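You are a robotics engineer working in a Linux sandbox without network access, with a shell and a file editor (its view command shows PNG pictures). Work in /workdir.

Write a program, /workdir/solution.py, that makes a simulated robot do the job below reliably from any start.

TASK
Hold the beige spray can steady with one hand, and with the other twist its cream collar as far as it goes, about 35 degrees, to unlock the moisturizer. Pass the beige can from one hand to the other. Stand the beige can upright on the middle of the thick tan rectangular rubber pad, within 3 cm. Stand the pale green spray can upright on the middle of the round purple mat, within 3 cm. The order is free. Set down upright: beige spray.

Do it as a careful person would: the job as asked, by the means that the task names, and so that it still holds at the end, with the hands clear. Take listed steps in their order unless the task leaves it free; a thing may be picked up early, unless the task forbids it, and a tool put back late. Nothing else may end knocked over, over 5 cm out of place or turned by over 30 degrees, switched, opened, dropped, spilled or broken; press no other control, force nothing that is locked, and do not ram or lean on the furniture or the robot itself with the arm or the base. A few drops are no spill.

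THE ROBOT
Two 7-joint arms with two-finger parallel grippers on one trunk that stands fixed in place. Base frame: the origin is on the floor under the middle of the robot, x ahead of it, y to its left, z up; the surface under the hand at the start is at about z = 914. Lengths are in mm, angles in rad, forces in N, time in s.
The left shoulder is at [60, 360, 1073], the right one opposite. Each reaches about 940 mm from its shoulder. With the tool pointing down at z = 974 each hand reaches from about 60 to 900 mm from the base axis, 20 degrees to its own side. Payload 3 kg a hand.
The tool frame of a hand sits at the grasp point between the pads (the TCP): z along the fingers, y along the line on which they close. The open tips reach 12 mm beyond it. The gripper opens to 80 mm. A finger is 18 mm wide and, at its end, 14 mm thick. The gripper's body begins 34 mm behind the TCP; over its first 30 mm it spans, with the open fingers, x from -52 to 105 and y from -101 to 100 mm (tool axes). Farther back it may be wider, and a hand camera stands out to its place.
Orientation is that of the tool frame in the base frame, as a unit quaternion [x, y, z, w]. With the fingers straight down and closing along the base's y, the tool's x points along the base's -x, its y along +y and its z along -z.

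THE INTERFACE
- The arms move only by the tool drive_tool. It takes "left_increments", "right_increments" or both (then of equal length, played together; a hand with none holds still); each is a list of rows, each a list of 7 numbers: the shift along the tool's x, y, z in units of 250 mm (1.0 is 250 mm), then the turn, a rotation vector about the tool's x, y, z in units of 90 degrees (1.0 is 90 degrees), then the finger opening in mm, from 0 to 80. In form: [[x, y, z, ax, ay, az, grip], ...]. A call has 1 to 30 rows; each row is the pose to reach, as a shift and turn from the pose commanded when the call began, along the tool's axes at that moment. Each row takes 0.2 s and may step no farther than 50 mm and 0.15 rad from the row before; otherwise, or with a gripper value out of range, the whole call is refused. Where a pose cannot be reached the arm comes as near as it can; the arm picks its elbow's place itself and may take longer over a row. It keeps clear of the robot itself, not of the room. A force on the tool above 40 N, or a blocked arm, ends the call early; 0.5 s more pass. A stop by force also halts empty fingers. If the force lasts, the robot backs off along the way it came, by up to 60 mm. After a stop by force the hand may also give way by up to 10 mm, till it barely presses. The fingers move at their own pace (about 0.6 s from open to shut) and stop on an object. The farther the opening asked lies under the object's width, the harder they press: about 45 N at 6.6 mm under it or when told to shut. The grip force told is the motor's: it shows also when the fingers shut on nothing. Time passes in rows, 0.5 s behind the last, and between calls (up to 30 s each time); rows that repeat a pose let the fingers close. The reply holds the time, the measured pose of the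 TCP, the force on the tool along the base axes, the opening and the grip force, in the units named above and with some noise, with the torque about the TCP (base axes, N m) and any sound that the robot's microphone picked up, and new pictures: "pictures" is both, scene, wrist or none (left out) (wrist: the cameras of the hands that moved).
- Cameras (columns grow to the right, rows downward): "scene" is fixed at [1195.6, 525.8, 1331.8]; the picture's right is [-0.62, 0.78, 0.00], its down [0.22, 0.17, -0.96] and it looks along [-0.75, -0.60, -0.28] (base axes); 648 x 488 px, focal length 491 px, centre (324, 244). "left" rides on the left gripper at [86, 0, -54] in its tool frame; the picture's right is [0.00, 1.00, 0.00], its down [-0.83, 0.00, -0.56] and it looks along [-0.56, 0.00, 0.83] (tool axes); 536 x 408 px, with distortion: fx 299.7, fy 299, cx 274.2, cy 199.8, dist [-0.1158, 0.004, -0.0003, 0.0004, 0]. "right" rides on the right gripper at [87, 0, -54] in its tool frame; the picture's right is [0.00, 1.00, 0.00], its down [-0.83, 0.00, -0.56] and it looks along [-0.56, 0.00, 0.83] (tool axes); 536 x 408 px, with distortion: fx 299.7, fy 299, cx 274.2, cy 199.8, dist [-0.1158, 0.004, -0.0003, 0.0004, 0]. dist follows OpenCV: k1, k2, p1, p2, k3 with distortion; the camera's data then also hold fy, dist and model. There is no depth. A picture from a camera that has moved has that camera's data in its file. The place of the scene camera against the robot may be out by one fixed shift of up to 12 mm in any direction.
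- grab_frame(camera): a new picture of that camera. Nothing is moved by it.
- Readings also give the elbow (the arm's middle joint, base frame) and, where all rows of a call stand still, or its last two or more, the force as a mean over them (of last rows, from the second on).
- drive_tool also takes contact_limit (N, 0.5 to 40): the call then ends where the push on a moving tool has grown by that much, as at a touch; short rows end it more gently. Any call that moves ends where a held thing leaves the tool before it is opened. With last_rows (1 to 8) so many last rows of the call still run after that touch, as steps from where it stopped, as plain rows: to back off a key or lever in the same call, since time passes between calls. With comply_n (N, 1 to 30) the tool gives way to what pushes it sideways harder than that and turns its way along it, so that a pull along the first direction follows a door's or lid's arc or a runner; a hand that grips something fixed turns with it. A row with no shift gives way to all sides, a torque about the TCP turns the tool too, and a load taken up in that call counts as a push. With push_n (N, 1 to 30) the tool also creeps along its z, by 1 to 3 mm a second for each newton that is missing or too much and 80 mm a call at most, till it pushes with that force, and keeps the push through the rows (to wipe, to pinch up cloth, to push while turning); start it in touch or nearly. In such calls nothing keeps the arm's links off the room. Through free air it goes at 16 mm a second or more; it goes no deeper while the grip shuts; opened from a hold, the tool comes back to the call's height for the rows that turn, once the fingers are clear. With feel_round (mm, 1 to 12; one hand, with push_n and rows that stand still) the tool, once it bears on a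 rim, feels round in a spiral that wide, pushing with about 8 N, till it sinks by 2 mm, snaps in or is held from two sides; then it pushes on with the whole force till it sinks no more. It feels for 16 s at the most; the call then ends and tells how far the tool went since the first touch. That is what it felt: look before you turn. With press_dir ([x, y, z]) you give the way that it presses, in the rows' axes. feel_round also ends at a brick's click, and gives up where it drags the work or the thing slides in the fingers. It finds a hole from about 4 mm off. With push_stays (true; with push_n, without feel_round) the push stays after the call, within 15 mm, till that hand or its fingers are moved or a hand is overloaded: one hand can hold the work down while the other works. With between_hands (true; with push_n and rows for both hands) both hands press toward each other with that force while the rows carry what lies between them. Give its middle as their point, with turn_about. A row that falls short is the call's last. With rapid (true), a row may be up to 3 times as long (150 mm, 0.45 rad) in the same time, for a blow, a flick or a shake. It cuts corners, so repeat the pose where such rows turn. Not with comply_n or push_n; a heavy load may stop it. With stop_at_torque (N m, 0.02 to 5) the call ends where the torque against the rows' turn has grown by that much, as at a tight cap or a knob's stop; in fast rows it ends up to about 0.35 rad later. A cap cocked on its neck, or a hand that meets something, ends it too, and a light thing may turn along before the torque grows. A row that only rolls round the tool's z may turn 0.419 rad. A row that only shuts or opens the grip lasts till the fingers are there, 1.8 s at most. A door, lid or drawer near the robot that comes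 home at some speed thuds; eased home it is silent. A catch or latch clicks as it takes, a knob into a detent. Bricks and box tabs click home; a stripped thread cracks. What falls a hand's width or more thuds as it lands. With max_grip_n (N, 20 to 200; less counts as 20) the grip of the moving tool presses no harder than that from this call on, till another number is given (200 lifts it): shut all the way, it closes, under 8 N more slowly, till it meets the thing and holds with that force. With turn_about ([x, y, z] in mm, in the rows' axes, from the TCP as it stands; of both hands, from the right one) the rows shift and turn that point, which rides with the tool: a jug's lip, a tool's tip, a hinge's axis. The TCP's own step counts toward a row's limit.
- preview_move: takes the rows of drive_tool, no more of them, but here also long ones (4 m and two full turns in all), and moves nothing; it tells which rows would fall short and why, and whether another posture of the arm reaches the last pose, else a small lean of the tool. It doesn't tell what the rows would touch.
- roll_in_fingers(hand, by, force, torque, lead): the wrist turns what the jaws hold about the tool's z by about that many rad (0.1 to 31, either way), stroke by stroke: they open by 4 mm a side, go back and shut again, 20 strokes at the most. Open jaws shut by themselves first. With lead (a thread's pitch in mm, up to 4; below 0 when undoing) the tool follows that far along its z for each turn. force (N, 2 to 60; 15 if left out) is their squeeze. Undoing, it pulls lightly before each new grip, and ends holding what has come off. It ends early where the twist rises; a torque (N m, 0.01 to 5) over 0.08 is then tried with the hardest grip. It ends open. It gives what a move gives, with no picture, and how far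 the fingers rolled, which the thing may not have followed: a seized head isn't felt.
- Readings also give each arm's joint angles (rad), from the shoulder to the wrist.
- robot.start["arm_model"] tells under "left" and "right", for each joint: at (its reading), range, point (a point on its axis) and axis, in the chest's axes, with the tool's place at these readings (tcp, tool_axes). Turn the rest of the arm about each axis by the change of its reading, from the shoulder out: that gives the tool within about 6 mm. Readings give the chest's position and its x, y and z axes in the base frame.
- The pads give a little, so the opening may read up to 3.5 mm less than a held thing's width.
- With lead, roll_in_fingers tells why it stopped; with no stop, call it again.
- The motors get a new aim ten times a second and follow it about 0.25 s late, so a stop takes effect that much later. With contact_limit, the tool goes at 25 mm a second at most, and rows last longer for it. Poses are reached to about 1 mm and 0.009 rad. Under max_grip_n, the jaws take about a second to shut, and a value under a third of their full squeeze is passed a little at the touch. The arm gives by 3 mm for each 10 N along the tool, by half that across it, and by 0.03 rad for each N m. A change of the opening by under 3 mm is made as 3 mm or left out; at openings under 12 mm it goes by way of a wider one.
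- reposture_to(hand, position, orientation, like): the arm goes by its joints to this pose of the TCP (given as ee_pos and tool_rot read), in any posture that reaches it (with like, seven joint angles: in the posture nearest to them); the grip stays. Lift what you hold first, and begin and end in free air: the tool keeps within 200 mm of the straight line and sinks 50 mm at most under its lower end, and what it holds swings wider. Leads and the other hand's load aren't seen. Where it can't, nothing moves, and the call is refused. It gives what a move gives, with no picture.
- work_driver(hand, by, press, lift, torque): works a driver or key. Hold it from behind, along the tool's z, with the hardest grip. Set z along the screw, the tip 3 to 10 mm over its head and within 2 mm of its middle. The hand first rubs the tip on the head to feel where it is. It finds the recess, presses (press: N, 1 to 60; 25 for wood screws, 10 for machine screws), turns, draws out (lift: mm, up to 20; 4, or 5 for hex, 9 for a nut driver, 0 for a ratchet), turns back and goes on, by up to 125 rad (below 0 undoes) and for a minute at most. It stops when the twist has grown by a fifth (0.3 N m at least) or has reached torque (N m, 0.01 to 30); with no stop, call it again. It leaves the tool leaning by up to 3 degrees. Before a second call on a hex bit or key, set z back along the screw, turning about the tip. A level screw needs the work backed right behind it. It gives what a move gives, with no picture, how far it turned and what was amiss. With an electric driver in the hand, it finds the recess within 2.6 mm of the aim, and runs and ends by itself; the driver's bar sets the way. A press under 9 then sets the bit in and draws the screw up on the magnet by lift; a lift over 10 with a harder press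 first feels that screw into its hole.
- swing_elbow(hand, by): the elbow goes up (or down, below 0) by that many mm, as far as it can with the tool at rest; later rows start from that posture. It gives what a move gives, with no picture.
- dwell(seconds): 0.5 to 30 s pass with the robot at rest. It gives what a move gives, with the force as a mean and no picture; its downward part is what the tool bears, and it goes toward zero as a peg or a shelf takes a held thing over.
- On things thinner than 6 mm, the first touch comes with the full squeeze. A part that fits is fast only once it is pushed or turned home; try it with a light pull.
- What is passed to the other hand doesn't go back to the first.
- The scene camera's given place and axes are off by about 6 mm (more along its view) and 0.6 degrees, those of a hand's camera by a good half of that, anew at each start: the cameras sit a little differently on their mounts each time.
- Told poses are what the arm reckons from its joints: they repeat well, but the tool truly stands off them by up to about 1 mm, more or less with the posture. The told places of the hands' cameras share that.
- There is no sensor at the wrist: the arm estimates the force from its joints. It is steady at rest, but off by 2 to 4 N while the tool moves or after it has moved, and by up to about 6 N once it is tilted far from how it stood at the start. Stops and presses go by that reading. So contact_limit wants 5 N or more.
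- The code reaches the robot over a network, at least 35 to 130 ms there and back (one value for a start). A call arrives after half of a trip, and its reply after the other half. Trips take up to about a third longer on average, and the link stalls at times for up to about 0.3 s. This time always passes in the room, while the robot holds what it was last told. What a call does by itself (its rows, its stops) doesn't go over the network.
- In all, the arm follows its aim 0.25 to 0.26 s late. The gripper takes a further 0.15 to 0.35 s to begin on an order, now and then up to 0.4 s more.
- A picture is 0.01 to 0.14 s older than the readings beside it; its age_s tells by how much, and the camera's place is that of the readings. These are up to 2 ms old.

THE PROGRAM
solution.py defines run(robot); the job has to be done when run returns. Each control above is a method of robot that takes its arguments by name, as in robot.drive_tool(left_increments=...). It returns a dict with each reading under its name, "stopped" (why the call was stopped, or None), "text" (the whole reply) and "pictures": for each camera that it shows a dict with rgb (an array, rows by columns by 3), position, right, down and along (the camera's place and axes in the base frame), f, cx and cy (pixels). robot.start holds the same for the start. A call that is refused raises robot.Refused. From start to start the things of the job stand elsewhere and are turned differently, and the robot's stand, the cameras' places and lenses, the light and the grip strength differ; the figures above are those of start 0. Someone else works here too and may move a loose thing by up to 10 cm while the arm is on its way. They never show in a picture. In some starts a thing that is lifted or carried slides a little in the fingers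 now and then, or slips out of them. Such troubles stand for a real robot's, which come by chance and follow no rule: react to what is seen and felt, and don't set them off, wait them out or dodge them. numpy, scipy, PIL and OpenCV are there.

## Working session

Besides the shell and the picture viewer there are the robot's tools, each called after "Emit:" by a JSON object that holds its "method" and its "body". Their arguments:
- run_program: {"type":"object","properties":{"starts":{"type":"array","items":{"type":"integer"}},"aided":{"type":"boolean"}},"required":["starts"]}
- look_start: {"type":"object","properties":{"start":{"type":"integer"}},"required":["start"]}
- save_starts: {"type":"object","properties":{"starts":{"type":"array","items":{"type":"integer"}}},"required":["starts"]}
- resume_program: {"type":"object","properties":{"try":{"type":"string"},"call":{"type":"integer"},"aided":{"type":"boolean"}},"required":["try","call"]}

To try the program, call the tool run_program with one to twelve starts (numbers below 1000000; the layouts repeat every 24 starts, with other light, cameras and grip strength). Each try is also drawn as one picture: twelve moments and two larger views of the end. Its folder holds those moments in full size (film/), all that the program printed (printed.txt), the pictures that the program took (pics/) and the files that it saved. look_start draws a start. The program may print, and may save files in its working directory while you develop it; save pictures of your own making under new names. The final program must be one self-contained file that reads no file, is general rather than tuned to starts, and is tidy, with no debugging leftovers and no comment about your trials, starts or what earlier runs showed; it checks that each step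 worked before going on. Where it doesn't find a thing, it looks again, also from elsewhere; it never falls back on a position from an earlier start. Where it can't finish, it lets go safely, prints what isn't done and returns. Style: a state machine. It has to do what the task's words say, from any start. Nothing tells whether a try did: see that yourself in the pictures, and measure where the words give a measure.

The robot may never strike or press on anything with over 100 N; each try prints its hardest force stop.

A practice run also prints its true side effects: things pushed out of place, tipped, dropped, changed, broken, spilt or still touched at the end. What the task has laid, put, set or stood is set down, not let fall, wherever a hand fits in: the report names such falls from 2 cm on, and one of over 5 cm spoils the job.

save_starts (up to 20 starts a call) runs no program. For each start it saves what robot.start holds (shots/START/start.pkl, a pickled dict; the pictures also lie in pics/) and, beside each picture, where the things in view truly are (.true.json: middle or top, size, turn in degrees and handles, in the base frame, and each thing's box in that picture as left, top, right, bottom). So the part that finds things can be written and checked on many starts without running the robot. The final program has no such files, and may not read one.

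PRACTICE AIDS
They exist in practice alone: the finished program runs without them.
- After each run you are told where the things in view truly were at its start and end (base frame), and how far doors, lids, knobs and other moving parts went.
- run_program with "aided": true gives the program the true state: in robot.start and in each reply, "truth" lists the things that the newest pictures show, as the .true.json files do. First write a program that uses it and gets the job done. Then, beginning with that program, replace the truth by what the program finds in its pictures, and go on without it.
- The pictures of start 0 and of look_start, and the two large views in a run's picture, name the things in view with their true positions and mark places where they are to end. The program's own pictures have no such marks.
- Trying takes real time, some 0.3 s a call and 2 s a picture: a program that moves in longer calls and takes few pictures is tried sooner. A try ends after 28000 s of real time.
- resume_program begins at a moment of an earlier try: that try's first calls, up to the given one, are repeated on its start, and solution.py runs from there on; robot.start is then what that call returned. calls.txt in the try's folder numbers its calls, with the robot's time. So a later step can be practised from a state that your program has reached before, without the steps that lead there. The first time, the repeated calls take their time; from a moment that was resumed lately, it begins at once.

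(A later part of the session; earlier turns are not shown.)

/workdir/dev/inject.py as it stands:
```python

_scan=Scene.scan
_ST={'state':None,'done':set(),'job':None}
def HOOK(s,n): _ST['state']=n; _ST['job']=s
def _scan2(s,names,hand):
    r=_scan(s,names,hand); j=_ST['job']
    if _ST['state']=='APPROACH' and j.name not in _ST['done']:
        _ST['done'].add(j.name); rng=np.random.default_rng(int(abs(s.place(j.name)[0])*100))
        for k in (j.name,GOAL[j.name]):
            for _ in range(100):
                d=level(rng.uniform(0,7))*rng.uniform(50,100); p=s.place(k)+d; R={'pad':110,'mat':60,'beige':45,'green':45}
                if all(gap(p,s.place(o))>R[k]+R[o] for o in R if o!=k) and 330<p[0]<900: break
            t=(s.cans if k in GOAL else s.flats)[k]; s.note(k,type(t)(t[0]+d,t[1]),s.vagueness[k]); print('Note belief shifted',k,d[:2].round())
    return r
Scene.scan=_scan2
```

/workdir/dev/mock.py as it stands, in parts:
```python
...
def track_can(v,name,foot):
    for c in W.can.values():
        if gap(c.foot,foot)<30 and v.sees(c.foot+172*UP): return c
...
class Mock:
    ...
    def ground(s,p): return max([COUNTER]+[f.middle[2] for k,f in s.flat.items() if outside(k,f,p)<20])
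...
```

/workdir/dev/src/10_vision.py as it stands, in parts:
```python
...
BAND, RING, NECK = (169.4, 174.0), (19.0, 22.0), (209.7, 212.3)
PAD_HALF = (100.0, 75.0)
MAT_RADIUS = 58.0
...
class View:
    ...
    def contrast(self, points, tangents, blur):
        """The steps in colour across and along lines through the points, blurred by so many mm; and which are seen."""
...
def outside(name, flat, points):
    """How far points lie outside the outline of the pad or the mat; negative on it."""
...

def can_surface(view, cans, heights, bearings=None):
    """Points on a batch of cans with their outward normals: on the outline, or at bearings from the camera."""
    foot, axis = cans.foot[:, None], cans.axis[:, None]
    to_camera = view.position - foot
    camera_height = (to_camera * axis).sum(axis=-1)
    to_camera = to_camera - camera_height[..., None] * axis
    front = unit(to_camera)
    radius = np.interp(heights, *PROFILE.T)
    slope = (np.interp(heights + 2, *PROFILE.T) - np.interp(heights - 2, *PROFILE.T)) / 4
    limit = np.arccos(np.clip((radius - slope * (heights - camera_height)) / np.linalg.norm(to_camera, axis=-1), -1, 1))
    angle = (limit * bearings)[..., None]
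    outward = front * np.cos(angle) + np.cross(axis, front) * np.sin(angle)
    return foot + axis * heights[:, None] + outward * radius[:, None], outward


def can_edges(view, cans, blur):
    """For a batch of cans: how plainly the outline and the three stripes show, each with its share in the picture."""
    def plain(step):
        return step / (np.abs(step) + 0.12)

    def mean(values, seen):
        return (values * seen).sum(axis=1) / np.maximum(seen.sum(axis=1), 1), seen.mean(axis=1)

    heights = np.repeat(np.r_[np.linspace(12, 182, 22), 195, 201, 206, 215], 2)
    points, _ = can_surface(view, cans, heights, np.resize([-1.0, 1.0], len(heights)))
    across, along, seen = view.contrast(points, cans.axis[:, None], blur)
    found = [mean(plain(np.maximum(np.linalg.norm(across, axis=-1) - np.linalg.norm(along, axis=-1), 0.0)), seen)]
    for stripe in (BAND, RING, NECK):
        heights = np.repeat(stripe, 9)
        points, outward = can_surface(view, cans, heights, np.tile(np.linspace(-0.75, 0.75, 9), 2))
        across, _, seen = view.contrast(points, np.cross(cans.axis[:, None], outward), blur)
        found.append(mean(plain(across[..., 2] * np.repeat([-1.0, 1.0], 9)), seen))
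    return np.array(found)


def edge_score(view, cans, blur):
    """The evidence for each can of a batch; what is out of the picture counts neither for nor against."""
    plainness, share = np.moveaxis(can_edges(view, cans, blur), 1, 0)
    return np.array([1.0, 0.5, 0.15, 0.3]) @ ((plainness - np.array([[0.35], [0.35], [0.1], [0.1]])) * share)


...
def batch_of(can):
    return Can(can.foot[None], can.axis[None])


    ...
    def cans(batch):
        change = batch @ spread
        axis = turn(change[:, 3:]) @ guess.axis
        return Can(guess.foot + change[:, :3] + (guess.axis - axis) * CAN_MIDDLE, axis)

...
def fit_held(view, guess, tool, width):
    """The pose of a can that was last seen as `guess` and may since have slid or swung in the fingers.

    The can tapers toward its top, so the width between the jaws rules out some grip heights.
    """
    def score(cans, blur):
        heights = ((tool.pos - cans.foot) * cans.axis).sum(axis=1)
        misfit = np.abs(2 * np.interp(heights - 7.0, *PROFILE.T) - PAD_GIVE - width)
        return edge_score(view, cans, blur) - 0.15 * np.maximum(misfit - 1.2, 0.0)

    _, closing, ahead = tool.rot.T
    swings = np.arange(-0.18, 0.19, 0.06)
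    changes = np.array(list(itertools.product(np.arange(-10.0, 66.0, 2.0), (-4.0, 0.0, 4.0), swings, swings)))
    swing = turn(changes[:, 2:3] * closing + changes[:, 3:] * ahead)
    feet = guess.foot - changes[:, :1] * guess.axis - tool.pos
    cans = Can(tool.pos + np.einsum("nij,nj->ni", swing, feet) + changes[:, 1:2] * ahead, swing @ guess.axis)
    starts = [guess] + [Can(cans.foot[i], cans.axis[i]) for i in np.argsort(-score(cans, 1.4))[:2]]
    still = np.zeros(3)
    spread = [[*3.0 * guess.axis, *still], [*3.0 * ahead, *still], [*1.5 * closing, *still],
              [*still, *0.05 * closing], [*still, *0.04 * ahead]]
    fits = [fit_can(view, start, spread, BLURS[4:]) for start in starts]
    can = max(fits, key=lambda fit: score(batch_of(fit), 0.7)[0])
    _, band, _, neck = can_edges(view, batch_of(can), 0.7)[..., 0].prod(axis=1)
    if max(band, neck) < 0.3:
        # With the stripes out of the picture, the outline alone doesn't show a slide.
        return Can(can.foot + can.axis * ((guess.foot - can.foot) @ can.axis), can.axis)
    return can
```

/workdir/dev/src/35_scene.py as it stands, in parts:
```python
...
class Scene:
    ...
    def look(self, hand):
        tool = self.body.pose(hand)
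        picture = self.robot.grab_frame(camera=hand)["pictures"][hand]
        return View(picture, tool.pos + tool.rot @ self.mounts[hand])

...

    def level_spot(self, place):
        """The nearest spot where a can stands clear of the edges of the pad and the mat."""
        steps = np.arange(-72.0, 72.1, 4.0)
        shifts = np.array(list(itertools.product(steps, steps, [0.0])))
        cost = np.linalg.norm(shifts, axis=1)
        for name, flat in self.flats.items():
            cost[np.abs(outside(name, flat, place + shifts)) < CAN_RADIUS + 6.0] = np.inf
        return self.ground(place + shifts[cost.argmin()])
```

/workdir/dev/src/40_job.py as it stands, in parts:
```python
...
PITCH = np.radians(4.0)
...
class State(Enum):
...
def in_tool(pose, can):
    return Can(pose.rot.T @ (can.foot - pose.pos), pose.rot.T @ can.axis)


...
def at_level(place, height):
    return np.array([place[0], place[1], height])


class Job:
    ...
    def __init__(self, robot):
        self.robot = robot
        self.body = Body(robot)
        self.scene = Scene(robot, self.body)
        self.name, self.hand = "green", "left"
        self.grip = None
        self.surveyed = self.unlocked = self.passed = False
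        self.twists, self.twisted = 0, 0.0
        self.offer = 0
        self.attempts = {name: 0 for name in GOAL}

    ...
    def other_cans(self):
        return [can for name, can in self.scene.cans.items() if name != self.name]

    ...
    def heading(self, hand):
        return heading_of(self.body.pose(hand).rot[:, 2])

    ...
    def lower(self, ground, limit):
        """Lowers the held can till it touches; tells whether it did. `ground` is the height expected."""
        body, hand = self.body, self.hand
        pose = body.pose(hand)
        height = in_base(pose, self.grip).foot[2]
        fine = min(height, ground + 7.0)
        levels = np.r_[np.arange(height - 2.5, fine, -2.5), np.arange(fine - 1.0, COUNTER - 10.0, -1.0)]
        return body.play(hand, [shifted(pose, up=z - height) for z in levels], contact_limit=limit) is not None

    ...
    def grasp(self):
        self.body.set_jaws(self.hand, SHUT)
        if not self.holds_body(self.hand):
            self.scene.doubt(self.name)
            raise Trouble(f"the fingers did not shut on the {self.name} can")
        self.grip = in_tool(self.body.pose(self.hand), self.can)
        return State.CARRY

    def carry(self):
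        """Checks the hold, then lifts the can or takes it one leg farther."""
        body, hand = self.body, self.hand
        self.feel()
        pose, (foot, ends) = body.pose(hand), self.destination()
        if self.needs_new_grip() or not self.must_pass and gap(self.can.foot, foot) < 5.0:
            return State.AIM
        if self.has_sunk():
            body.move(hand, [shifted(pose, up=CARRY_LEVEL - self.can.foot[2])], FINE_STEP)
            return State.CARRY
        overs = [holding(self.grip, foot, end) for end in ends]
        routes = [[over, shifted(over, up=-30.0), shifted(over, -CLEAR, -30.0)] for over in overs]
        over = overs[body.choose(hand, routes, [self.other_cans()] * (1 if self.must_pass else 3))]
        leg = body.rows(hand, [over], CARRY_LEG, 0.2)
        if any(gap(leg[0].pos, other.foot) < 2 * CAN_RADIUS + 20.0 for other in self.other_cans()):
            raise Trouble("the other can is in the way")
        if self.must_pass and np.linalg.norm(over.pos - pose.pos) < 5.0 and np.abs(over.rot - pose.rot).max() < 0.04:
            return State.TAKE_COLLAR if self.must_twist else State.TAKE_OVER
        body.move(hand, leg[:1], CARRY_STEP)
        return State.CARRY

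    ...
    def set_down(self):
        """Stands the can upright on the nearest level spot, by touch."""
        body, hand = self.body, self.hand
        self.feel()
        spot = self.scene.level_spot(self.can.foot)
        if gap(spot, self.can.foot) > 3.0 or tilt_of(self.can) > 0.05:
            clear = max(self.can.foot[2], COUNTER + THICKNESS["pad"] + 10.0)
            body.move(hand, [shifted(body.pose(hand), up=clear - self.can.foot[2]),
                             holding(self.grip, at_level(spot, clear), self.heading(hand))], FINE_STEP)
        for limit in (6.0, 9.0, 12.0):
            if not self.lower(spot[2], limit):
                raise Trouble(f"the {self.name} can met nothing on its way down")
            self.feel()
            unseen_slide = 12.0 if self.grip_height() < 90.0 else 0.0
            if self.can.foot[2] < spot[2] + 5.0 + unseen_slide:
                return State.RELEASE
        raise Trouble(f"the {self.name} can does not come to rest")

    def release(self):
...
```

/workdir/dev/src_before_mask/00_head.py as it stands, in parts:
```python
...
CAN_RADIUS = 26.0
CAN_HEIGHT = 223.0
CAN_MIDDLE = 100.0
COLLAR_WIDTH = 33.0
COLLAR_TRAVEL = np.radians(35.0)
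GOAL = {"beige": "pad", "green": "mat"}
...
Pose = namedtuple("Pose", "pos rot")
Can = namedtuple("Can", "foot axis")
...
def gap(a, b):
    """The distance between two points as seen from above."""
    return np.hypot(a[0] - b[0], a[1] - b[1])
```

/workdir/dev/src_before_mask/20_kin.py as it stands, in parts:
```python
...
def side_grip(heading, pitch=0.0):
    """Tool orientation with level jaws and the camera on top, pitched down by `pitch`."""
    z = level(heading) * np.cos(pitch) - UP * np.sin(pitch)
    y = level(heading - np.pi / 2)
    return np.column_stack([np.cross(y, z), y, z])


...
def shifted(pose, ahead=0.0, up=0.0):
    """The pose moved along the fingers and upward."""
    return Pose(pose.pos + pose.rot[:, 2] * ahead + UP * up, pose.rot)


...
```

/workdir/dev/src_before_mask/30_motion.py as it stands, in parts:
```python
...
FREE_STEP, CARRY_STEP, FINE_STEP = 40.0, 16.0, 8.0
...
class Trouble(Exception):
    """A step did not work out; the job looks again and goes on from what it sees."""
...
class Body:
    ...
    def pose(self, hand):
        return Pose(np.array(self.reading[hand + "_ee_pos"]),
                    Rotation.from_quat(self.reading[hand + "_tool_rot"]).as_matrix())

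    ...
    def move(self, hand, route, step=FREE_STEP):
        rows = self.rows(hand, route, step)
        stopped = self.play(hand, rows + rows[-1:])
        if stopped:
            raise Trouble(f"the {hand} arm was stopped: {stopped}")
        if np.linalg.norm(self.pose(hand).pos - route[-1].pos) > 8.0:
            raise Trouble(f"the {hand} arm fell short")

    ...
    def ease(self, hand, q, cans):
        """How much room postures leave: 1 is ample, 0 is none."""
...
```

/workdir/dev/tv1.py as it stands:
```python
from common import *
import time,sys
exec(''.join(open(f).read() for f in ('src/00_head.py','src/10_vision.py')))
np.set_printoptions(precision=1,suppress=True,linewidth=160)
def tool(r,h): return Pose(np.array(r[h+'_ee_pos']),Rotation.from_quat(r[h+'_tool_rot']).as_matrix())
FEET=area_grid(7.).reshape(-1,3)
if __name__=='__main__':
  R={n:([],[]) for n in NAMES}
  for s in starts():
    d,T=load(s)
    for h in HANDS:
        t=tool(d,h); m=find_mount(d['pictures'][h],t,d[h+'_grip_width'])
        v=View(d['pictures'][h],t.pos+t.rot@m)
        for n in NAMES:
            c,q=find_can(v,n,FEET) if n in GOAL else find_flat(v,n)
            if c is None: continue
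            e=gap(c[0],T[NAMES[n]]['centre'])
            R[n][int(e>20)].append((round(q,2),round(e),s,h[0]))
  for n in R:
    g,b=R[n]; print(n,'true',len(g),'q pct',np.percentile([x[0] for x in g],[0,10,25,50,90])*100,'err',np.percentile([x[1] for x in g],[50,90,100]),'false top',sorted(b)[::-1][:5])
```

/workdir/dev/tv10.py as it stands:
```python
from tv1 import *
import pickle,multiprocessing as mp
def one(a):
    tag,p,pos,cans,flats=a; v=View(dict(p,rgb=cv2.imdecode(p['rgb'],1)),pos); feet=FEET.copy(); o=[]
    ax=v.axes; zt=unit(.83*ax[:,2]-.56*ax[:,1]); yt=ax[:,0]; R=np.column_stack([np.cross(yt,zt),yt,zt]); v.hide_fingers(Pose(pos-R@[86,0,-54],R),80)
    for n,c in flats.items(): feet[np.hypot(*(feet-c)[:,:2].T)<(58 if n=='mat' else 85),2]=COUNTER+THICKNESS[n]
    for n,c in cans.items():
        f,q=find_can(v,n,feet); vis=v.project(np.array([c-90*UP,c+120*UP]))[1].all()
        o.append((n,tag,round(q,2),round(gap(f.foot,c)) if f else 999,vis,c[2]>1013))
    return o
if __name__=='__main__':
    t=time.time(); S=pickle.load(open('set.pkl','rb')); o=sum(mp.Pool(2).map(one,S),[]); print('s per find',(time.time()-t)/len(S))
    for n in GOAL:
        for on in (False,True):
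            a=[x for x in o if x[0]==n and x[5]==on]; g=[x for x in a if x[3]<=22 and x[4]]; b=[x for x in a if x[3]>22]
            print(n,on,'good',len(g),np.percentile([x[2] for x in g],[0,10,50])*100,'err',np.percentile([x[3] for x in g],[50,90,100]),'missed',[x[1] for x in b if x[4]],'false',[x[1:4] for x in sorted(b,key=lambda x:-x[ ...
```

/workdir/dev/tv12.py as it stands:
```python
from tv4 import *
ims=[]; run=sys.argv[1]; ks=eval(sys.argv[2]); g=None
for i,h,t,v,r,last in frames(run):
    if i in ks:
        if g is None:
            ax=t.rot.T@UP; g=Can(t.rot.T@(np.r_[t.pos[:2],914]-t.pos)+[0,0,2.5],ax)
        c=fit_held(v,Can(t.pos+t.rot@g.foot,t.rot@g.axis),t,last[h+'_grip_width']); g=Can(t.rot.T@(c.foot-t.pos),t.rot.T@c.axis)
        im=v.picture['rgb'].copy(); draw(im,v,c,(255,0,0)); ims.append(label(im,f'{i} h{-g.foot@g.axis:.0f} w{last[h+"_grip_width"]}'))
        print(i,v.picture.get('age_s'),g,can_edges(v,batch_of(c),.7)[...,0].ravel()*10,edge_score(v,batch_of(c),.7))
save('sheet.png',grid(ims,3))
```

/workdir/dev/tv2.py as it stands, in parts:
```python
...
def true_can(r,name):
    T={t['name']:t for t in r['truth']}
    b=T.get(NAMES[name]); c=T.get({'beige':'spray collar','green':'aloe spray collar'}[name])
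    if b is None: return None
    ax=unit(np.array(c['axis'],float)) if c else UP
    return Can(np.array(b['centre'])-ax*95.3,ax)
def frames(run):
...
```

View /workdir/view/sheet.png

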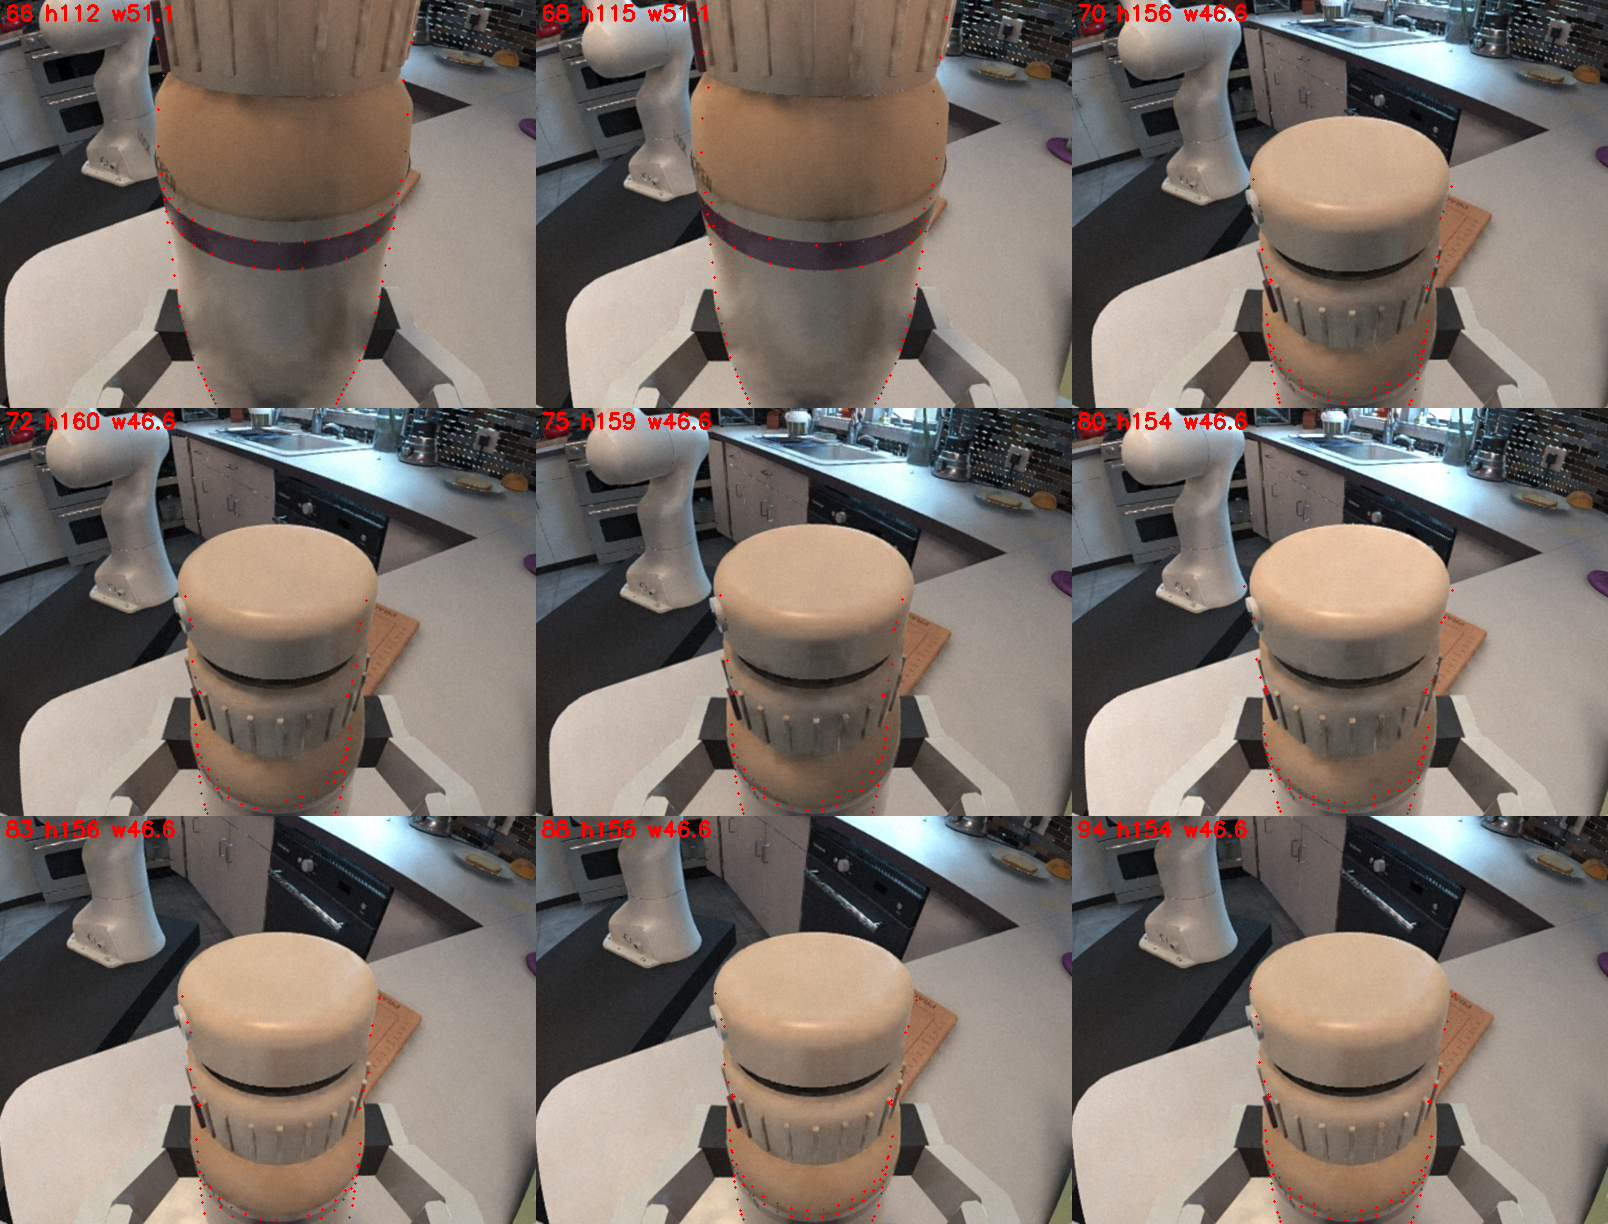

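```bash
cd /workdir/dev && export OMP_NUM_THREADS=1 && python - <<'E'
p='src/10_vision.py'; s=open(p).read()
s=s.replace('''def can_surface(view, cans, heights, bearings=None):
    """Points on a batch of cans with their outward normals: on the outline, or at bearings from the camera."""
''','''def can_surface(view, cans, heights, bearings, around=0.0):
    """Points on a batch of cans, with their outward normals.

    A bearing of 0 faces the camera and one of 1 or -1 is on the outline; `around` turns the points on by that angle.
    """
''')
s=s.replace("angle = (limit * bearings)[..., None]","angle = (limit * bearings + around)[..., None]")
s=s.replace('''    """For a batch of cans: how plainly the outline and the three stripes show, each with its share in the picture."""''',
'''    """For a batch of cans: how plainly the outline, the stripes and the top show, and how much of each is seen."""''')
s=s.replace('''    heights = np.repeat(np.r_[np.linspace(12, 182, 22), 195, 201, 206, 215], 2)
    points, _ = can_surface(view, cans, heights, np.resize([-1.0, 1.0], len(heights)))
    across, along, seen = view.contrast(points, cans.axis[:, None], blur)
    found = [mean(plain(np.maximum(np.linalg.norm(across, axis=-1) - np.linalg.norm(along, axis=-1), 0.0)), seen)]
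    for stripe in (BAND, RING, NECK):
        heights = np.repeat(stripe, 9)
        points, outward = can_surface(view, cans, heights, np.tile(np.linspace(-0.75, 0.75, 9), 2))
        across, _, seen = view.contrast(points, np.cross(cans.axis[:, None], outward), blur)
        found.append(mean(plain(across[..., 2] * np.repeat([-1.0, 1.0], 9)), seen))
    return np.array(found)
''','''    def border(points, tangents):
        across, along, seen = view.contrast(points, tangents, blur)
        return mean(plain(np.maximum(np.linalg.norm(across, axis=-1) - np.linalg.norm(along, axis=-1), 0.0)), seen)

    axis, arc = cans.axis[:, None], np.linspace(-0.75, 0.75, 9)
    heights = np.repeat(np.r_[np.linspace(12, 182, 22), 195, 201, 206, 215], 2)
    found = [border(can_surface(view, cans, heights, np.resize([-1.0, 1.0], len(heights)))[0], axis)]
    for stripe in (BAND, RING, NECK):
        points, outward = can_surface(view, cans, np.repeat(stripe, 9), np.tile(arc, 2))
        across, _, seen = view.contrast(points, np.cross(axis, outward), blur)
        found.append(mean(plain(across[..., 2] * np.repeat([-1.0, 1.0], 9)), seen))
    points, outward = can_surface(view, cans, np.full(9, FAR_RIM), arc, np.pi)
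    return np.array(found + [border(points, np.cross(axis, outward))])
''')
s=s.replace('''    return np.array([1.0, 0.5, 0.15, 0.3]) @ ((plainness - np.array([[0.35], [0.35], [0.1], [0.1]])) * share)''',
'''    weights, expected = np.array([[1.0, 0.5, 0.15, 0.3, 0.3], [0.35, 0.35, 0.1, 0.1, 0.3]])
    return weights @ ((plainness - expected[:, None]) * share)''')
s=s.replace("PAD_HALF = (100.0, 75.0)","FAR_RIM = 221.5\nPAD_HALF = (100.0, 75.0)")
s=s.replace("_, band, _, neck = can_edges","_, band, _, neck, _ = can_edges")
open(p,'w').write(s)
E
cat > tv13.py <<'E'
import tv1
from tv2 import *
for run in ('005_start5','005_start9'):
  for i,h,t,v,r,last in frames(run):
    for name in GOAL:
        tc=true_can(r,name)
        if tc is None: continue
        loc=t.rot.T@(tc.foot-t.pos)
        if abs(t.rot[2,2])<.5 and abs(loc[1])<30 and loc[2]<170 and -loc[0]>130:
            o=[]
            for z in np.arange(216,226,1.):
                tv1.FAR_RIM=z; o.append(can_edges(v,batch_of(tc),.5)[4,:,0].prod())
            prof=[]
            for name2,zz in (('neck',NECK),('band',BAND)):
                k=3 if name2=='neck' else 1
                prof.append([can_edges(v,batch_of(Can(tc.foot+tc.axis*d,tc.axis)),.5)[k,:,0].prod()*10 for d in range(-3,4)])
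            print(run,i,name,loc.round(),np.array(o)*10,*np.array(prof))
E
python tv13.py
```

```text
005_start5 12 green [-139.   15.   13.] [0.6 0.2 0.2 0.2 2.3 8.5 6.3 0.4 0.4 0.3] [-3.4 -1.4  4.5  6.3  3.7 -1.  -3.1] [ 1.2  4.6  6.2  6.1  4.9  1.5 -0.6]
005_start5 14 green [-139.   14.   13.] [0.2 0.4 0.1 0.3 5.9 8.5 3.3 0.6 0.1 0.6] [-1.9  3.8  6.7  5.1 -1.6 -3.6 -2.4] [ 4.7  4.9  3.8  0.8 -2.1 -3.2 -3.7]
005_start5 16 green [-140.   14.   14.] [0.6 0.6 0.3 0.1 0.7 7.2 8.5 1.2 0.  0.2] [-3.1 -0.2  5.6  6.5  2.5 -2.5 -3.7] [ 6.   5.7  3.8 -0.  -2.7 -4.7 -4.4]
005_start5 18 green [-140.   14.   13.] [0.8 0.7 0.4 0.3 0.4 6.2 8.6 2.8 0.2 0. ] [-3.3 -2.5  2.5  6.5  6.1  0.1 -3.3] [ 1.8  4.9  6.4  6.   4.5  0.5 -2.5]
005_start5 22 green [-141.   14.  123.] [1.1 1.5 3.  3.  1.  2.9 7.6 7.1 1.4 0.1] [-3.5 -3.6 -1.2  6.1  7.3  2.  -3.1] [-3.5 -1.8  1.2  6.3  8.2  7.4  3.1]
005_start5 38 beige [-153.  -24.    1.] [0.6 0.7 0.1 0.1 0.5 3.4 8.  5.9 0.9 1.8] [-3.4 -2.9  0.7  4.8  6.2  2.7 -1.7] [1.2 5.3 5.8 5.6 4.5 2.  0. ]
005_start5 41 beige [-153.  -24.    3.] [2.7 2.9 2.6 2.1 1.8 4.  7.1 2.2 1.2 2. ] [-3.6 -2.3  1.8  5.4  5.3  1.  -2.5] [ 4.2  5.8  5.7  4.9  2.6 -0.1 -1.5]
005_start5 48 beige [-153.  -23.    0.] [3.  3.1 2.3 1.  0.6 4.2 7.5 2.2 2.4 1.8] [-4.6 -3.6  3.4  6.7  5.8 -0.5 -3.9] [ 5.2  6.2  5.6  3.6  0.3 -2.3 -2.2]
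005_start5 50 beige [-154.  -19.    6.] [0.3 0.4 0.2 0.6 4.2 7.3 5.  2.4 2.1 1.5] [-4.3 -1.6  4.8  6.9  5.2 -1.  -3.4] [ 5.3  5.5  4.7  2.2 -0.7 -2.1 -1.2]
005_start5 54 beige [-154.  -17.    6.] [0.2 0.1 0.1 0.2 2.  6.  4.9 1.3 3.2 2.2] [-4.3 -1.6  3.7  6.4  5.2  0.1 -2.6] [ 4.7  5.5  4.8  3.   0.2 -1.1 -1.4]
005_start5 59 beige [-154.  -28.  140.] [2.7 2.6 2.1 1.3 0.5 0.3 1.2 1.3 0.3 0.1] [-4.  -4.1  0.2  6.   6.2  1.8 -2.9] [-2.8  0.4  4.8  7.3  7.5  5.8  1. ]
005_start9 10 green [-141.    3.   12.] [3.4 4.3 4.9 4.8 2.5 7.1 8.5 0.1 0.  0. ] [-2.9  2.6  6.   6.3  0.4 -1.5 -2.1] [ 2.6  5.7  6.3  4.8  2.5 -2.  -4.8]
005_start9 12 green [-140.    2.   22.] [2.2 1.5 1.1 0.8 4.6 9.  1.1 0.  0.  0. ] [-2.1  4.1  6.7  4.6 -2.5 -3.8 -2. ] [ 5.5  5.9  5.   3.9  1.4 -1.7 -4.6]
005_start9 14 green [-140.    2.   22.] [2.7 1.7 1.  0.1 0.4 8.6 5.4 0.  0.  0. ] [-3.1  0.4  5.5  6.4  1.6 -3.  -3.2] [ 5.   6.8  7.   5.3  3.6 -0.1 -4.5]
005_start9 16 green [-140.    2.   23.] [3.5 1.9 0.5 0.4 0.2 6.9 8.5 0.3 0.  0. ] [-3.1  0.2  5.2  6.3  3.  -2.  -2.6] [ 0.8  3.2  4.2  3.8  2.7  0.1 -2. ]
005_start9 18 green [-140.    2.   22.] [2.7 1.4 0.3 0.3 1.3 8.8 2.6 0.  0.  0. ] [-2.9  2.3  6.   6.5  0.9 -2.9 -2.3] [ 1.2  3.7  4.7  5.   3.9  1.4 -1.5]
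005_start9 21 green [-144.    1.   22.] [0.6 0.3 0.2 0.2 6.4 8.4 3.5 0.6 0.5 0.1] [-3.6  4.   6.1  4.4 -1.  -2.9 -1.7] [ 7.3  6.2  4.8  0.4 -4.4 -4.3 -2.6]
005_start9 23 green [-145.    1.   23.] [0.5 0.6 0.7 0.6 1.9 8.3 6.9 1.  0.5 0.1] [-4.4 -1.4  4.8  5.7  2.6 -1.9 -2.6] [ 6.7  6.4  5.5  3.  -0.6 -4.  -3.5]
```

```bash
cd /workdir/dev && export OMP_NUM_THREADS=1 && python tv12.py 009_start309 "[66,68,70,72,75,80,83,88,94]" | cut -c1-170; (python tv2.py 005_start4 005_start5 005_start6 005_start7 005_start8 005_start9 > /tmp/a.txt & python tv2.py 005_start10 005_start11 005_start12 005_start13 005_start14 005_start15 > /tmp/b.txt; wait); grep -v none /tmp/a.txt | cut -c1-170; grep -v none /tmp/b.txt | cut -c1-170; python tv10.py
```

```text
66 0.024 Can(foot=array([-111.7,   -1. ,   11.5]), axis=array([ 1. ,  0. , -0.1])) [ 5.9  5.6  7.3 10.   0.   0.   0.   0.   0.   0. ] [0.3]
68 0.048 Can(foot=array([-114.4,   -1. ,    7.5]), axis=array([ 1. ,  0. , -0.1])) [ 6.1  5.6  7.8 10.   0.   0.   0.   0.   0.   0. ] [0.4]
70 0.036 Can(foot=array([-155.8,   -2.7,   12.2]), axis=array([ 1. ,  0. , -0.1])) [ 4.3  4.4  2.9 10.   0.   0.   6.2 10.   8.8 10. ] [0.3]
72 0.04 Can(foot=array([-155.8,   -3.1,   12. ]), axis=array([ 1. ,  0. , -0.1])) [ 4.5  4.4  2.9 10.   0.   0.   6.2 10.   8.8 10. ] [0.3]
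75 0.025 Can(foot=array([-156. ,   -3.6,   11.9]), axis=array([ 1. ,  0. , -0.1])) [ 4.1  4.4  3.4 10.   0.   0.   6.1 10.   8.8 10. ] [0.3]
80 0.02 Can(foot=array([-156. ,   -3.9,   12.4]), axis=array([ 1. ,  0. , -0.1])) [ 4.3  4.4  3.6 10.   0.   0.   6.  10.   8.8 10. ] [0.4]
83 0.047 Can(foot=array([-156.3,   -4.5,    0.3]), axis=array([ 1.,  0., -0.])) [ 4.4  3.8  2.8  8.3  0.   0.   6.3 10.   9.  10. ] [0.3]
88 0.023 Can(foot=array([-156.5,   -4.5,   -0. ]), axis=array([ 1.,  0., -0.])) [ 4.4  3.8  2.6  8.3  0.   0.   6.4 10.   9.  10. ] [0.3]
94 0.033 Can(foot=array([-156. ,   -2.8,   11.3]), axis=array([ 1. ,  0. , -0.1])) [ 4.6  4.4  2.4 10.   0.   0.   6.6 10.   8.9 10. ] [0.3]
fit time 0.5607635015017026
held120 41 mean [ 0.2  0.1 -0.1  0.4  0.1  6.4  7.7] sd [0.6 0.5 0.6 0.4 0.3 0.4 0.7] min [5.  5.9]
held160 10 mean [ 0.1  0.2 -1.7 -0.3 -0.   6.3  6. ] sd [0.6 0.3 1.4 0.7 0.4 0.5 0.5] min [5.1 5.2]
held80 26 mean [ 0.1  0.1  0.6  0.4 -0.   5.8  8.3] sd [0.4 0.4 0.6 0.6 0.3 0.5 3.9] min [5.3 0. ]
side0 11 mean [0.4 0.2 0.1 0.  0.  5.8 8.3] sd [0.3 0.5 0.6 0.  0.  0.6 0.4] min [4.9 7.3]
side120 17 mean [0.9 0.1 1.  0.  0.  6.1 8.4] sd [0.4 0.5 0.6 0.  0.  0.4 0.2] min [5.3 8. ]
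side60 11 mean [0.8 0.3 0.3 0.  0.  5.9 8.5] sd [0.4 0.6 0.7 0.  0.  0.5 0.2] min [5.2 8.2]
005_start15 49 held120 beige [ 1.5 -1.7  3.8  3.1  1.3] [ 5.   6.   7.7 10.   0.   0.   0.   0.   0.   0. ]
fit time 0.5589711391008817
held120 47 mean [ 0.2 -0.1  0.4  0.4 -0.   6.3  7.6] sd [0.9 0.5 0.9 0.8 0.3 0.5 0.6] min [5.  6.5]
held80 31 mean [0.  0.1 0.1 0.2 0.2 6.1 8.4] sd [0.5 0.3 0.5 0.5 0.2 0.5 4.2] min [5.3 0. ]
side0 12 mean [0.5 0.2 0.  0.  0.  5.4 8.1] sd [0.4 0.6 0.6 0.  0.  0.5 0.5] min [4.9 7.2]
side120 18 mean [0.7 0.2 0.4 0.  0.  5.8 8.5] sd [0.4 0.8 0.8 0.  0.  0.5 0.2] min [4.8 8. ]
side60 12 mean [0.4 0.1 0.5 0.  0.  5.7 8.5] sd [0.3 0.7 0.6 0.  0.  0.4 0.2] min [4.9 8.2]
s per find 0.6575333392748268
beige False good 94 [13.  24.6 50.5] err [2. 4. 7.] missed ['s0r', 's26r'] false [('s2r', 0.31, 387), ('7/121:4', 0.29, 435), ('s0r', 0.28, 28), ('6/12:6', 0.22, 55), ('7/113:4', 0.2, 431)]
beige True good 34 [45. 49. 53.] err [3. 4. 8.] missed [] false [('7/115:119', 0.0, 999), ('7/119:118', 0.0, 999)]
green False good 91 [46. 54. 61.] err [ 3.  6. 11.] missed [] false [('7/121:2', 0.18, 560), ('s20r', 0.14, 484), ('s35r', 0.12, 155), ('s3r', 0.0, 999), ('s4r', 0.0, 999)]
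green True good 28 [61. 61. 67.] err [ 6. 13. 13.] missed [] false [('6/12:56', 0.09, 635), ('7/113:40', 0.0, 999), ('7/113:105', 0.0, 999), ('7/114:60', 0.0, 999), ('7/114:131', 0.0, 999)]
```

```bash
cd /workdir/dev && export OMP_NUM_THREADS=1 && python - <<'E'
p='src/35_scene.py'; s=open(p).read()
a=s.index('    def level_spot(')
s=s[:a]+'''    def level_spot(self, place, goal, shunned):
        """The nearest spot where a can stands clear of the shunned places and of the edges of pad and mat."""
        steps = np.arange(-88.0, 88.1, 4.0)
        spots = place + np.array(list(itertools.product(steps, steps, [0.0])))
        cost = gap(spots.T, place) + 0.3 * gap(spots.T, goal)
        for name, flat in self.flats.items():
            cost[np.abs(outside(name, flat, spots)) < CAN_RADIUS + 6.0] += 1000.0
        for other in shunned:
            cost[gap(spots.T, other) < CAN_SPACING] += 1000.0
        return self.ground(spots[cost.argmin()])


'''
open(p,'w').write(s)
p='src/00_head.py'; s=open(p).read()
s=s.replace("CAN_MIDDLE = 100.0\n","CAN_MIDDLE = 100.0\nCAN_SPACING = 2 * CAN_RADIUS + 20.0\n")
open(p,'w').write(s)
p='src/40_job.py'; s=open(p).read()
s=s.replace("< 2 * CAN_RADIUS + 20.0 for other","< CAN_SPACING for other")
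s=s.replace('''        self.grip = None
        self.surveyed =''','''        self.grip = None
        self.early_touches = []
        self.surveyed =''')
s=s.replace('''        self.grip = in_tool(self.body.pose(self.hand), self.can)
        return State.CARRY

    def carry''','''        self.grip = in_tool(self.body.pose(self.hand), self.can)
        self.early_touches = []
        return State.CARRY

    def carry''')
s=s.replace('''        spot = self.scene.level_spot(self.can.foot)
''','''        shunned = [can.foot for can in self.other_cans()] + [spot for spot, _ in self.early_touches]
        spot = self.scene.level_spot(self.can.foot, self.goal, shunned)
''')
s=s.replace('''        raise Trouble(f"the {self.name} can does not come to rest")
''','''        # Either something lies under the can, or it has slid unseen: then it touches as early elsewhere.
        height = body.pose(hand).pos[2] - spot[2]
        if any(abs(height - before) < 2.5 for _, before in self.early_touches):
            return State.RELEASE
        self.early_touches.append((spot, height))
        body.move(hand, [shifted(body.pose(hand), up=12.0)], FINE_STEP)
        raise Trouble(f"the {self.name} can touches something too early")
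''')
s=s.replace('''        pose = body.pose(hand)
        body.move(hand, [Pose(at_level(pose.pos, self.can.foot[2] + 120.0), side_grip(self.heading(hand), PITCH))])
        view = scene.look(hand)
        can = track_can(view, self.name, self.can.foot)
''','''        foot = scene.ground(self.can.foot)
        body.move(hand, [Pose(at_level(body.pose(hand).pos, foot[2] + 120.0), side_grip(self.heading(hand), PITCH))])
        view = scene.look(hand)
        can = track_can(view, self.name, foot)
''')
open(p,'w').write(s)
E
(python mock.py ms "range(0,48,2)" > /tmp/a.txt & python mock.py ms "range(1,48,2)" > /tmp/b.txt; wait); cat /tmp/a.txt /tmp/b.txt | grep -c " ok "; cat /tmp/a.txt /tmp/b.txt | grep "FAIL\|RAM\|DROP\|MISS\|Traceb" | cut -c1-420; sh build.sh devwrap.py inject.py
```

```text
47
4 FAIL cpu4 t177 steps129 pics109 m0.39 ease 0.90@TAKE_COLLAR move green [575. 112.] move mat [770. 319.] slip7@CARRY move beige [ 347. -229.] move pad [ 549. -107.] slip31@CARRY MISS5@TWIST MISS5@TWIST MISS10@RECOVER MISS17@RECOVER MISS17@RECOVER TAKE_OVER: the left arm has no clear way|TAKE_OVER: the left arm has no clear way|TAKE_OVER: the left arm has no clear way|TAKE_OVER: the left arm has no clear way|TAKE_OVE
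1263 ../solution.py
```

```bash
cd /workdir/dev && export OMP_NUM_THREADS=1 && cat dbg.py; cat > dbg2.py <<'E'
import mock,sys
from mock import *
n=int(sys.argv[2]); mock.W=m=Mock(n,sys.argv[1])
np.set_printoptions(precision=2,suppress=True,linewidth=170)
for st in State:
    if st.name not in('END','CARRY','CLOSE_IN','CHOOSE'):
        def wrap(f,nm):
            def g(s):
                try: r=f(s)
                finally: print(nm,s.name,s.hand,s.offer,'L',m.p['left'].pos.round(),m.q['left'][0],'R',m.p['right'].pos.round(),'%.2f'%m.ease.get(nm,9))
                return r
            return g
        setattr(Job,st.name.lower(),wrap(getattr(Job,st.name.lower()),st.name))
run(m); print(m.arm['left'].low,m.arm['left'].high)
E
python dbg2.py ms 4 | cut -c1-170 | head -60
```

```text
import mock,sys
from mock import *
old=Body.choose
def why(s,hand,q,cans):
    arm, other = s.arms[hand], s.arms[OTHER[hand]]; balls=arm.balls(q); theirs = other.balls(s.joints(OTHER[hand]))[0]
    room=np.linalg.norm(balls[:,:,None]-theirs,axis=-1)-arm.radii[:,None]-other.radii
    return dict(margin=arm.margin(q)/.45,other=room.min((1,2))/35,mast=(distance_to_rod(balls, MAST, 900.0) - 45.0 - arm.radii).min(axis=1) / 50.0)
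def ch(s,hand,routes,cans,costs=0.):
    try: return old(s,hand,routes,cans,costs)
    except NoWay:
        print('NOWAY',mock.W.state,hand,'L',s.pose('left').pos.round(),'R',s.pose('right').pos.round(),s.joints(hand).round(2),why(s,hand,s.joints(hand),cans))
        e,t=s.rate(hand,routes,cans); print([ (r[2 if len(r)>2 else 0].pos.round().tolist(),round(x,2)) for r,x in zip(routes[::3],e.reshape(-1,3).max(1).tolist())] if len(routes)%3==0 else e)
        raise SystemExit
Body.choose=ch
for n in sys.argv[2:]:
    mock.W=m=Mock(int(n),sys.argv[1])
    try: run(m)
    except SystemExit: print(m.notes)
SURVEY green left 0 L [ 472.  112. 1371.] [ 0.4  -0.12  0.13  1.42  0.02  1.84  0.53] R [ 442. -282. 1396.] 9.00
APPROACH green left 0 L [ 614.  351. 1025.] [-0.08  0.48 -0.34  1.9   1.32  1.91  0.69] R [ 617. -165. 1374.] 1.00
Trouble in CLOSE_IN: the green can is not where it was seen
RECOVER green left 0 L [ 614.  351. 1025.] [-0.08  0.48 -0.34  1.9   1.32  1.91  0.69] R [ 617. -165. 1374.] 9.00
SURVEY green left 0 L [ 441.  276. 1374.] [ 0.28 -0.44 -0.04  1.74 -0.02  1.78  0.02] R [ 284. -192. 1374.] 1.00
APPROACH green left 0 L [ 558.  274. 1025.] [ 0.07  0.22 -0.34  2.28  1.42  1.69  0.63] R [ 617. -165. 1374.] 1.00
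GRASP green left 0 L [ 575.  115. 1014.] [ 0.26  0.25 -0.16  2.26  1.69  1.44  0.64] R [ 617. -165. 1374.] 9.00
AIM green left 0 L [ 772.  225. 1064.] [ 0.14  0.53 -0.24  1.72  1.77  1.4   0.91] R [ 617. -165. 1374.] 9.00
AIM green left 0 L [ 768.  322. 1064.] [ 0.05  0.5  -0.3   1.79  1.79  1.42  0.89] R [ 617. -165. 1374.] 9.00
SET_DOWN green left 0 L [ 768.  322. 1029.] [ 0.05  0.55 -0.3   1.78  1.81  1.44  0.84] R [ 617. -165. 1374.] 9.00
RELEASE green left 0 L [ 711.  435. 1043.] [-0.09  0.49 -0.39  1.86  1.67  1.63  0.82] R [ 617. -165. 1374.] 9.00
APPROACH beige right 0 L [ 269.  174. 1374.] [ 0.38 -0.78  0.16  1.97  0.14  1.85 -0.18] R [ 513. -327. 1037.] 1.00
Trouble in CLOSE_IN: the beige can is not where it was seen
RECOVER beige right 0 L [ 269.  174. 1374.] [ 0.38 -0.78  0.16  1.97  0.14  1.85 -0.18] R [ 513. -327. 1037.] 9.00
SURVEY beige right 0 L [ 441.  276. 1374.] [ 0.17 -0.44  0.03  1.74  0.02  1.78 -0.02] R [ 284. -192. 1374.] 1.00
APPROACH beige right 0 L [ 269.  174. 1374.] [ 0.37 -0.78  0.16  1.97  0.14  1.85 -0.19] R [ 447. -354. 1037.] 1.00
GRASP beige right 0 L [ 269.  174. 1374.] [ 0.37 -0.78  0.16  1.97  0.14  1.85 -0.19] R [ 349. -231. 1026.] 9.00
AIM beige right 0 L [ 269.  174. 1374.] [ 0.37 -0.78  0.16  1.97  0.14  1.85 -0.19] R [ 455. -125. 1069.] 9.00
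SET_DOWN beige right 0 L [ 269.  174. 1374.] [ 0.37 -0.78  0.16  1.97  0.14  1.85 -0.19] R [ 483. -117. 1068.] 9.00
RELEASE beige right 0 L [ 269.  174. 1374.] [ 0.37 -0.78  0.16  1.97  0.14  1.85 -0.19] R [ 554. -223. 1046.] 9.00
APPROACH beige right 0 L [ 269.  174. 1374.] [ 0.37 -0.78  0.16  1.97  0.14  1.85 -0.19] R [ 563. -255. 1048.] 1.00
GRASP beige right 0 L [ 269.  174. 1374.] [ 0.37 -0.78  0.16  1.97  0.14  1.85 -0.19] R [ 483. -117. 1038.] 9.00
TAKE_COLLAR beige right 0 L [ 547. -106. 1162.] [ 0.49  0.4   0.35  1.31 -0.14  1.45 -0.52] R [ 548. -108. 1069.] 0.90
TWIST beige right 0 L [ 547. -106. 1292.] [ 0.69  0.68  0.2   0.5  -0.14  1.98  0.08] R [ 548. -108. 1069.] 9.00
TAKE_OVER beige right 0 L [ 547. -106. 1292.] [ 0.69  0.68  0.2   0.5  -0.14  1.98  0.08] R [ 547. -108. 1069.] 9.00
Trouble in TAKE_OVER: the left arm has no clear way
TAKE_OVER beige right 1 L [ 547. -106. 1292.] [ 0.69  0.68  0.2   0.5  -0.14  1.98  0.08] R [ 548. -108. 1069.] 9.00
Trouble in TAKE_OVER: the left arm has no clear way
TAKE_OVER beige right 2 L [ 547. -106. 1292.] [ 0.69  0.68  0.2   0.5  -0.14  1.98  0.08] R [ 548. -107. 1069.] 9.00
Trouble in TAKE_OVER: the left arm has no clear way
TAKE_OVER beige right 3 L [ 547. -106. 1292.] [ 0.69  0.68  0.2   0.5  -0.14  1.98  0.08] R [ 546. -108. 1069.] 9.00
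Trouble in TAKE_OVER: the left arm has no clear way
TAKE_OVER beige right 4 L [ 547. -106. 1292.] [ 0.69  0.68  0.2   0.5  -0.14  1.98  0.08] R [ 548. -122. 1069.] 9.00
Trouble in TAKE_OVER: the left arm has no clear way
TAKE_OVER beige right 5 L [ 547. -106. 1292.] [ 0.69  0.68  0.2   0.5  -0.14  1.98  0.08] R [ 547. -122. 1069.] 9.00
Trouble in TAKE_OVER: the left arm has no clear way
TAKE_OVER beige right 6 L [ 547. -106. 1292.] [ 0.69  0.68  0.2   0.5  -0.14  1.98  0.08] R [ 548. -122. 1069.] 9.00
Trouble in TAKE_OVER: the left arm has no clear way
RECOVER beige right 7 L [ 547. -106. 1309.] [ 0.7   0.58  0.13  0.64 -0.08  1.93  0.07] R [ 548. -122. 1069.] 9.00
SET_DOWN beige right 7 L [ 547. -106. 1309.] [ 0.7   0.58  0.13  0.64 -0.08  1.93  0.07] R [ 548. -122. 1038.] 9.00
RELEASE beige right 7 L [ 547. -106. 1309.] [ 0.7   0.58  0.13  0.64 -0.08  1.93  0.07] R [ 612. -232. 1046.] 9.00
APPROACH beige right 0 L [ 547. -106. 1309.] [ 0.7   0.58  0.13  0.64 -0.08  1.93  0.07] R [ 612. -232. 1046.] 1.00
Trouble in APPROACH: the left arm has no clear way
RECOVER beige right 0 L [ 547. -106. 1309.] [ 0.7   0.58  0.13  0.64 -0.08  1.93  0.07] R [ 612. -232. 1046.] 9.00
SURVEY beige right 0 L [ 547. -106. 1309.] [ 0.7   0.58  0.13  0.64 -0.08  1.93  0.07] R [ 340. -375. 1374.] 1.00
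APPROACH beige right 0 L [ 547. -106. 1309.] [ 0.7   0.58  0.13  0.64 -0.08  1.93  0.07] R [ 340. -375. 1374.] 1.00
Trouble in APPROACH: the left arm has no clear way
RECOVER beige right 0 L [ 547. -106. 1309.] [ 0.7   0.58  0.13  0.64 -0.08  1.93  0.07] R [ 340. -375. 1374.] 9.00
SURVEY beige right 0 L [ 547. -106. 1309.] [ 0.7   0.58  0.13  0.64 -0.08  1.93  0.07] R [ 340. -375. 1374.] 1.00
APPROACH beige right 0 L [ 547. -106. 1309.] [ 0.7   0.58  0.13  0.64 -0.08  1.93  0.07] R [ 340. -375. 1374.] 1.00
Trouble in APPROACH: the left arm has no clear way
RECOVER beige right 0 L [ 547. -106. 1309.] [ 0.7   0.58  0.13  0.64 -0.08  1.93  0.07] R [ 340. -375. 1374.] 9.00
SURVEY beige right 0 L [ 547. -106. 1309.] [ 0.7   0.58  0.13  0.64 -0.08  1.93  0.07] R [ 340. -375. 1374.] 1.00
APPROACH beige right 0 L [ 547. -106. 1309.] [ 0.7   0.58  0.13  0.64 -0.08  1.93  0.07] R [ 340. -375. 1374.] 1.00
Trouble in APPROACH: the left arm has no clear way
RECOVER beige right 0 L [ 547. -106. 1309.] [ 0.7   0.58  0.13  0.64 -0.08  1.93  0.07] R [ 340. -375. 1374.] 9.00
SURVEY beige right 0 L [ 547. -106. 1309.] [ 0.7   0.58  0.13  0.64 -0.08  1.93  0.07] R [ 340. -375. 1374.] 1.00
APPROACH beige right 0 L [ 547. -106. 1309.] [ 0.7   0.58  0.13  0.64 -0.08  1.93  0.07] R [ 340. -375. 1374.] 1.00
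Trouble in APPROACH: the left arm has no clear way
RECOVER beige right 0 L [ 547. -106. 1309.] [ 0.7   0.58  0.13  0.64 -0.08  1.93  0.07] R [ 340. -375. 1374.] 9.00
```

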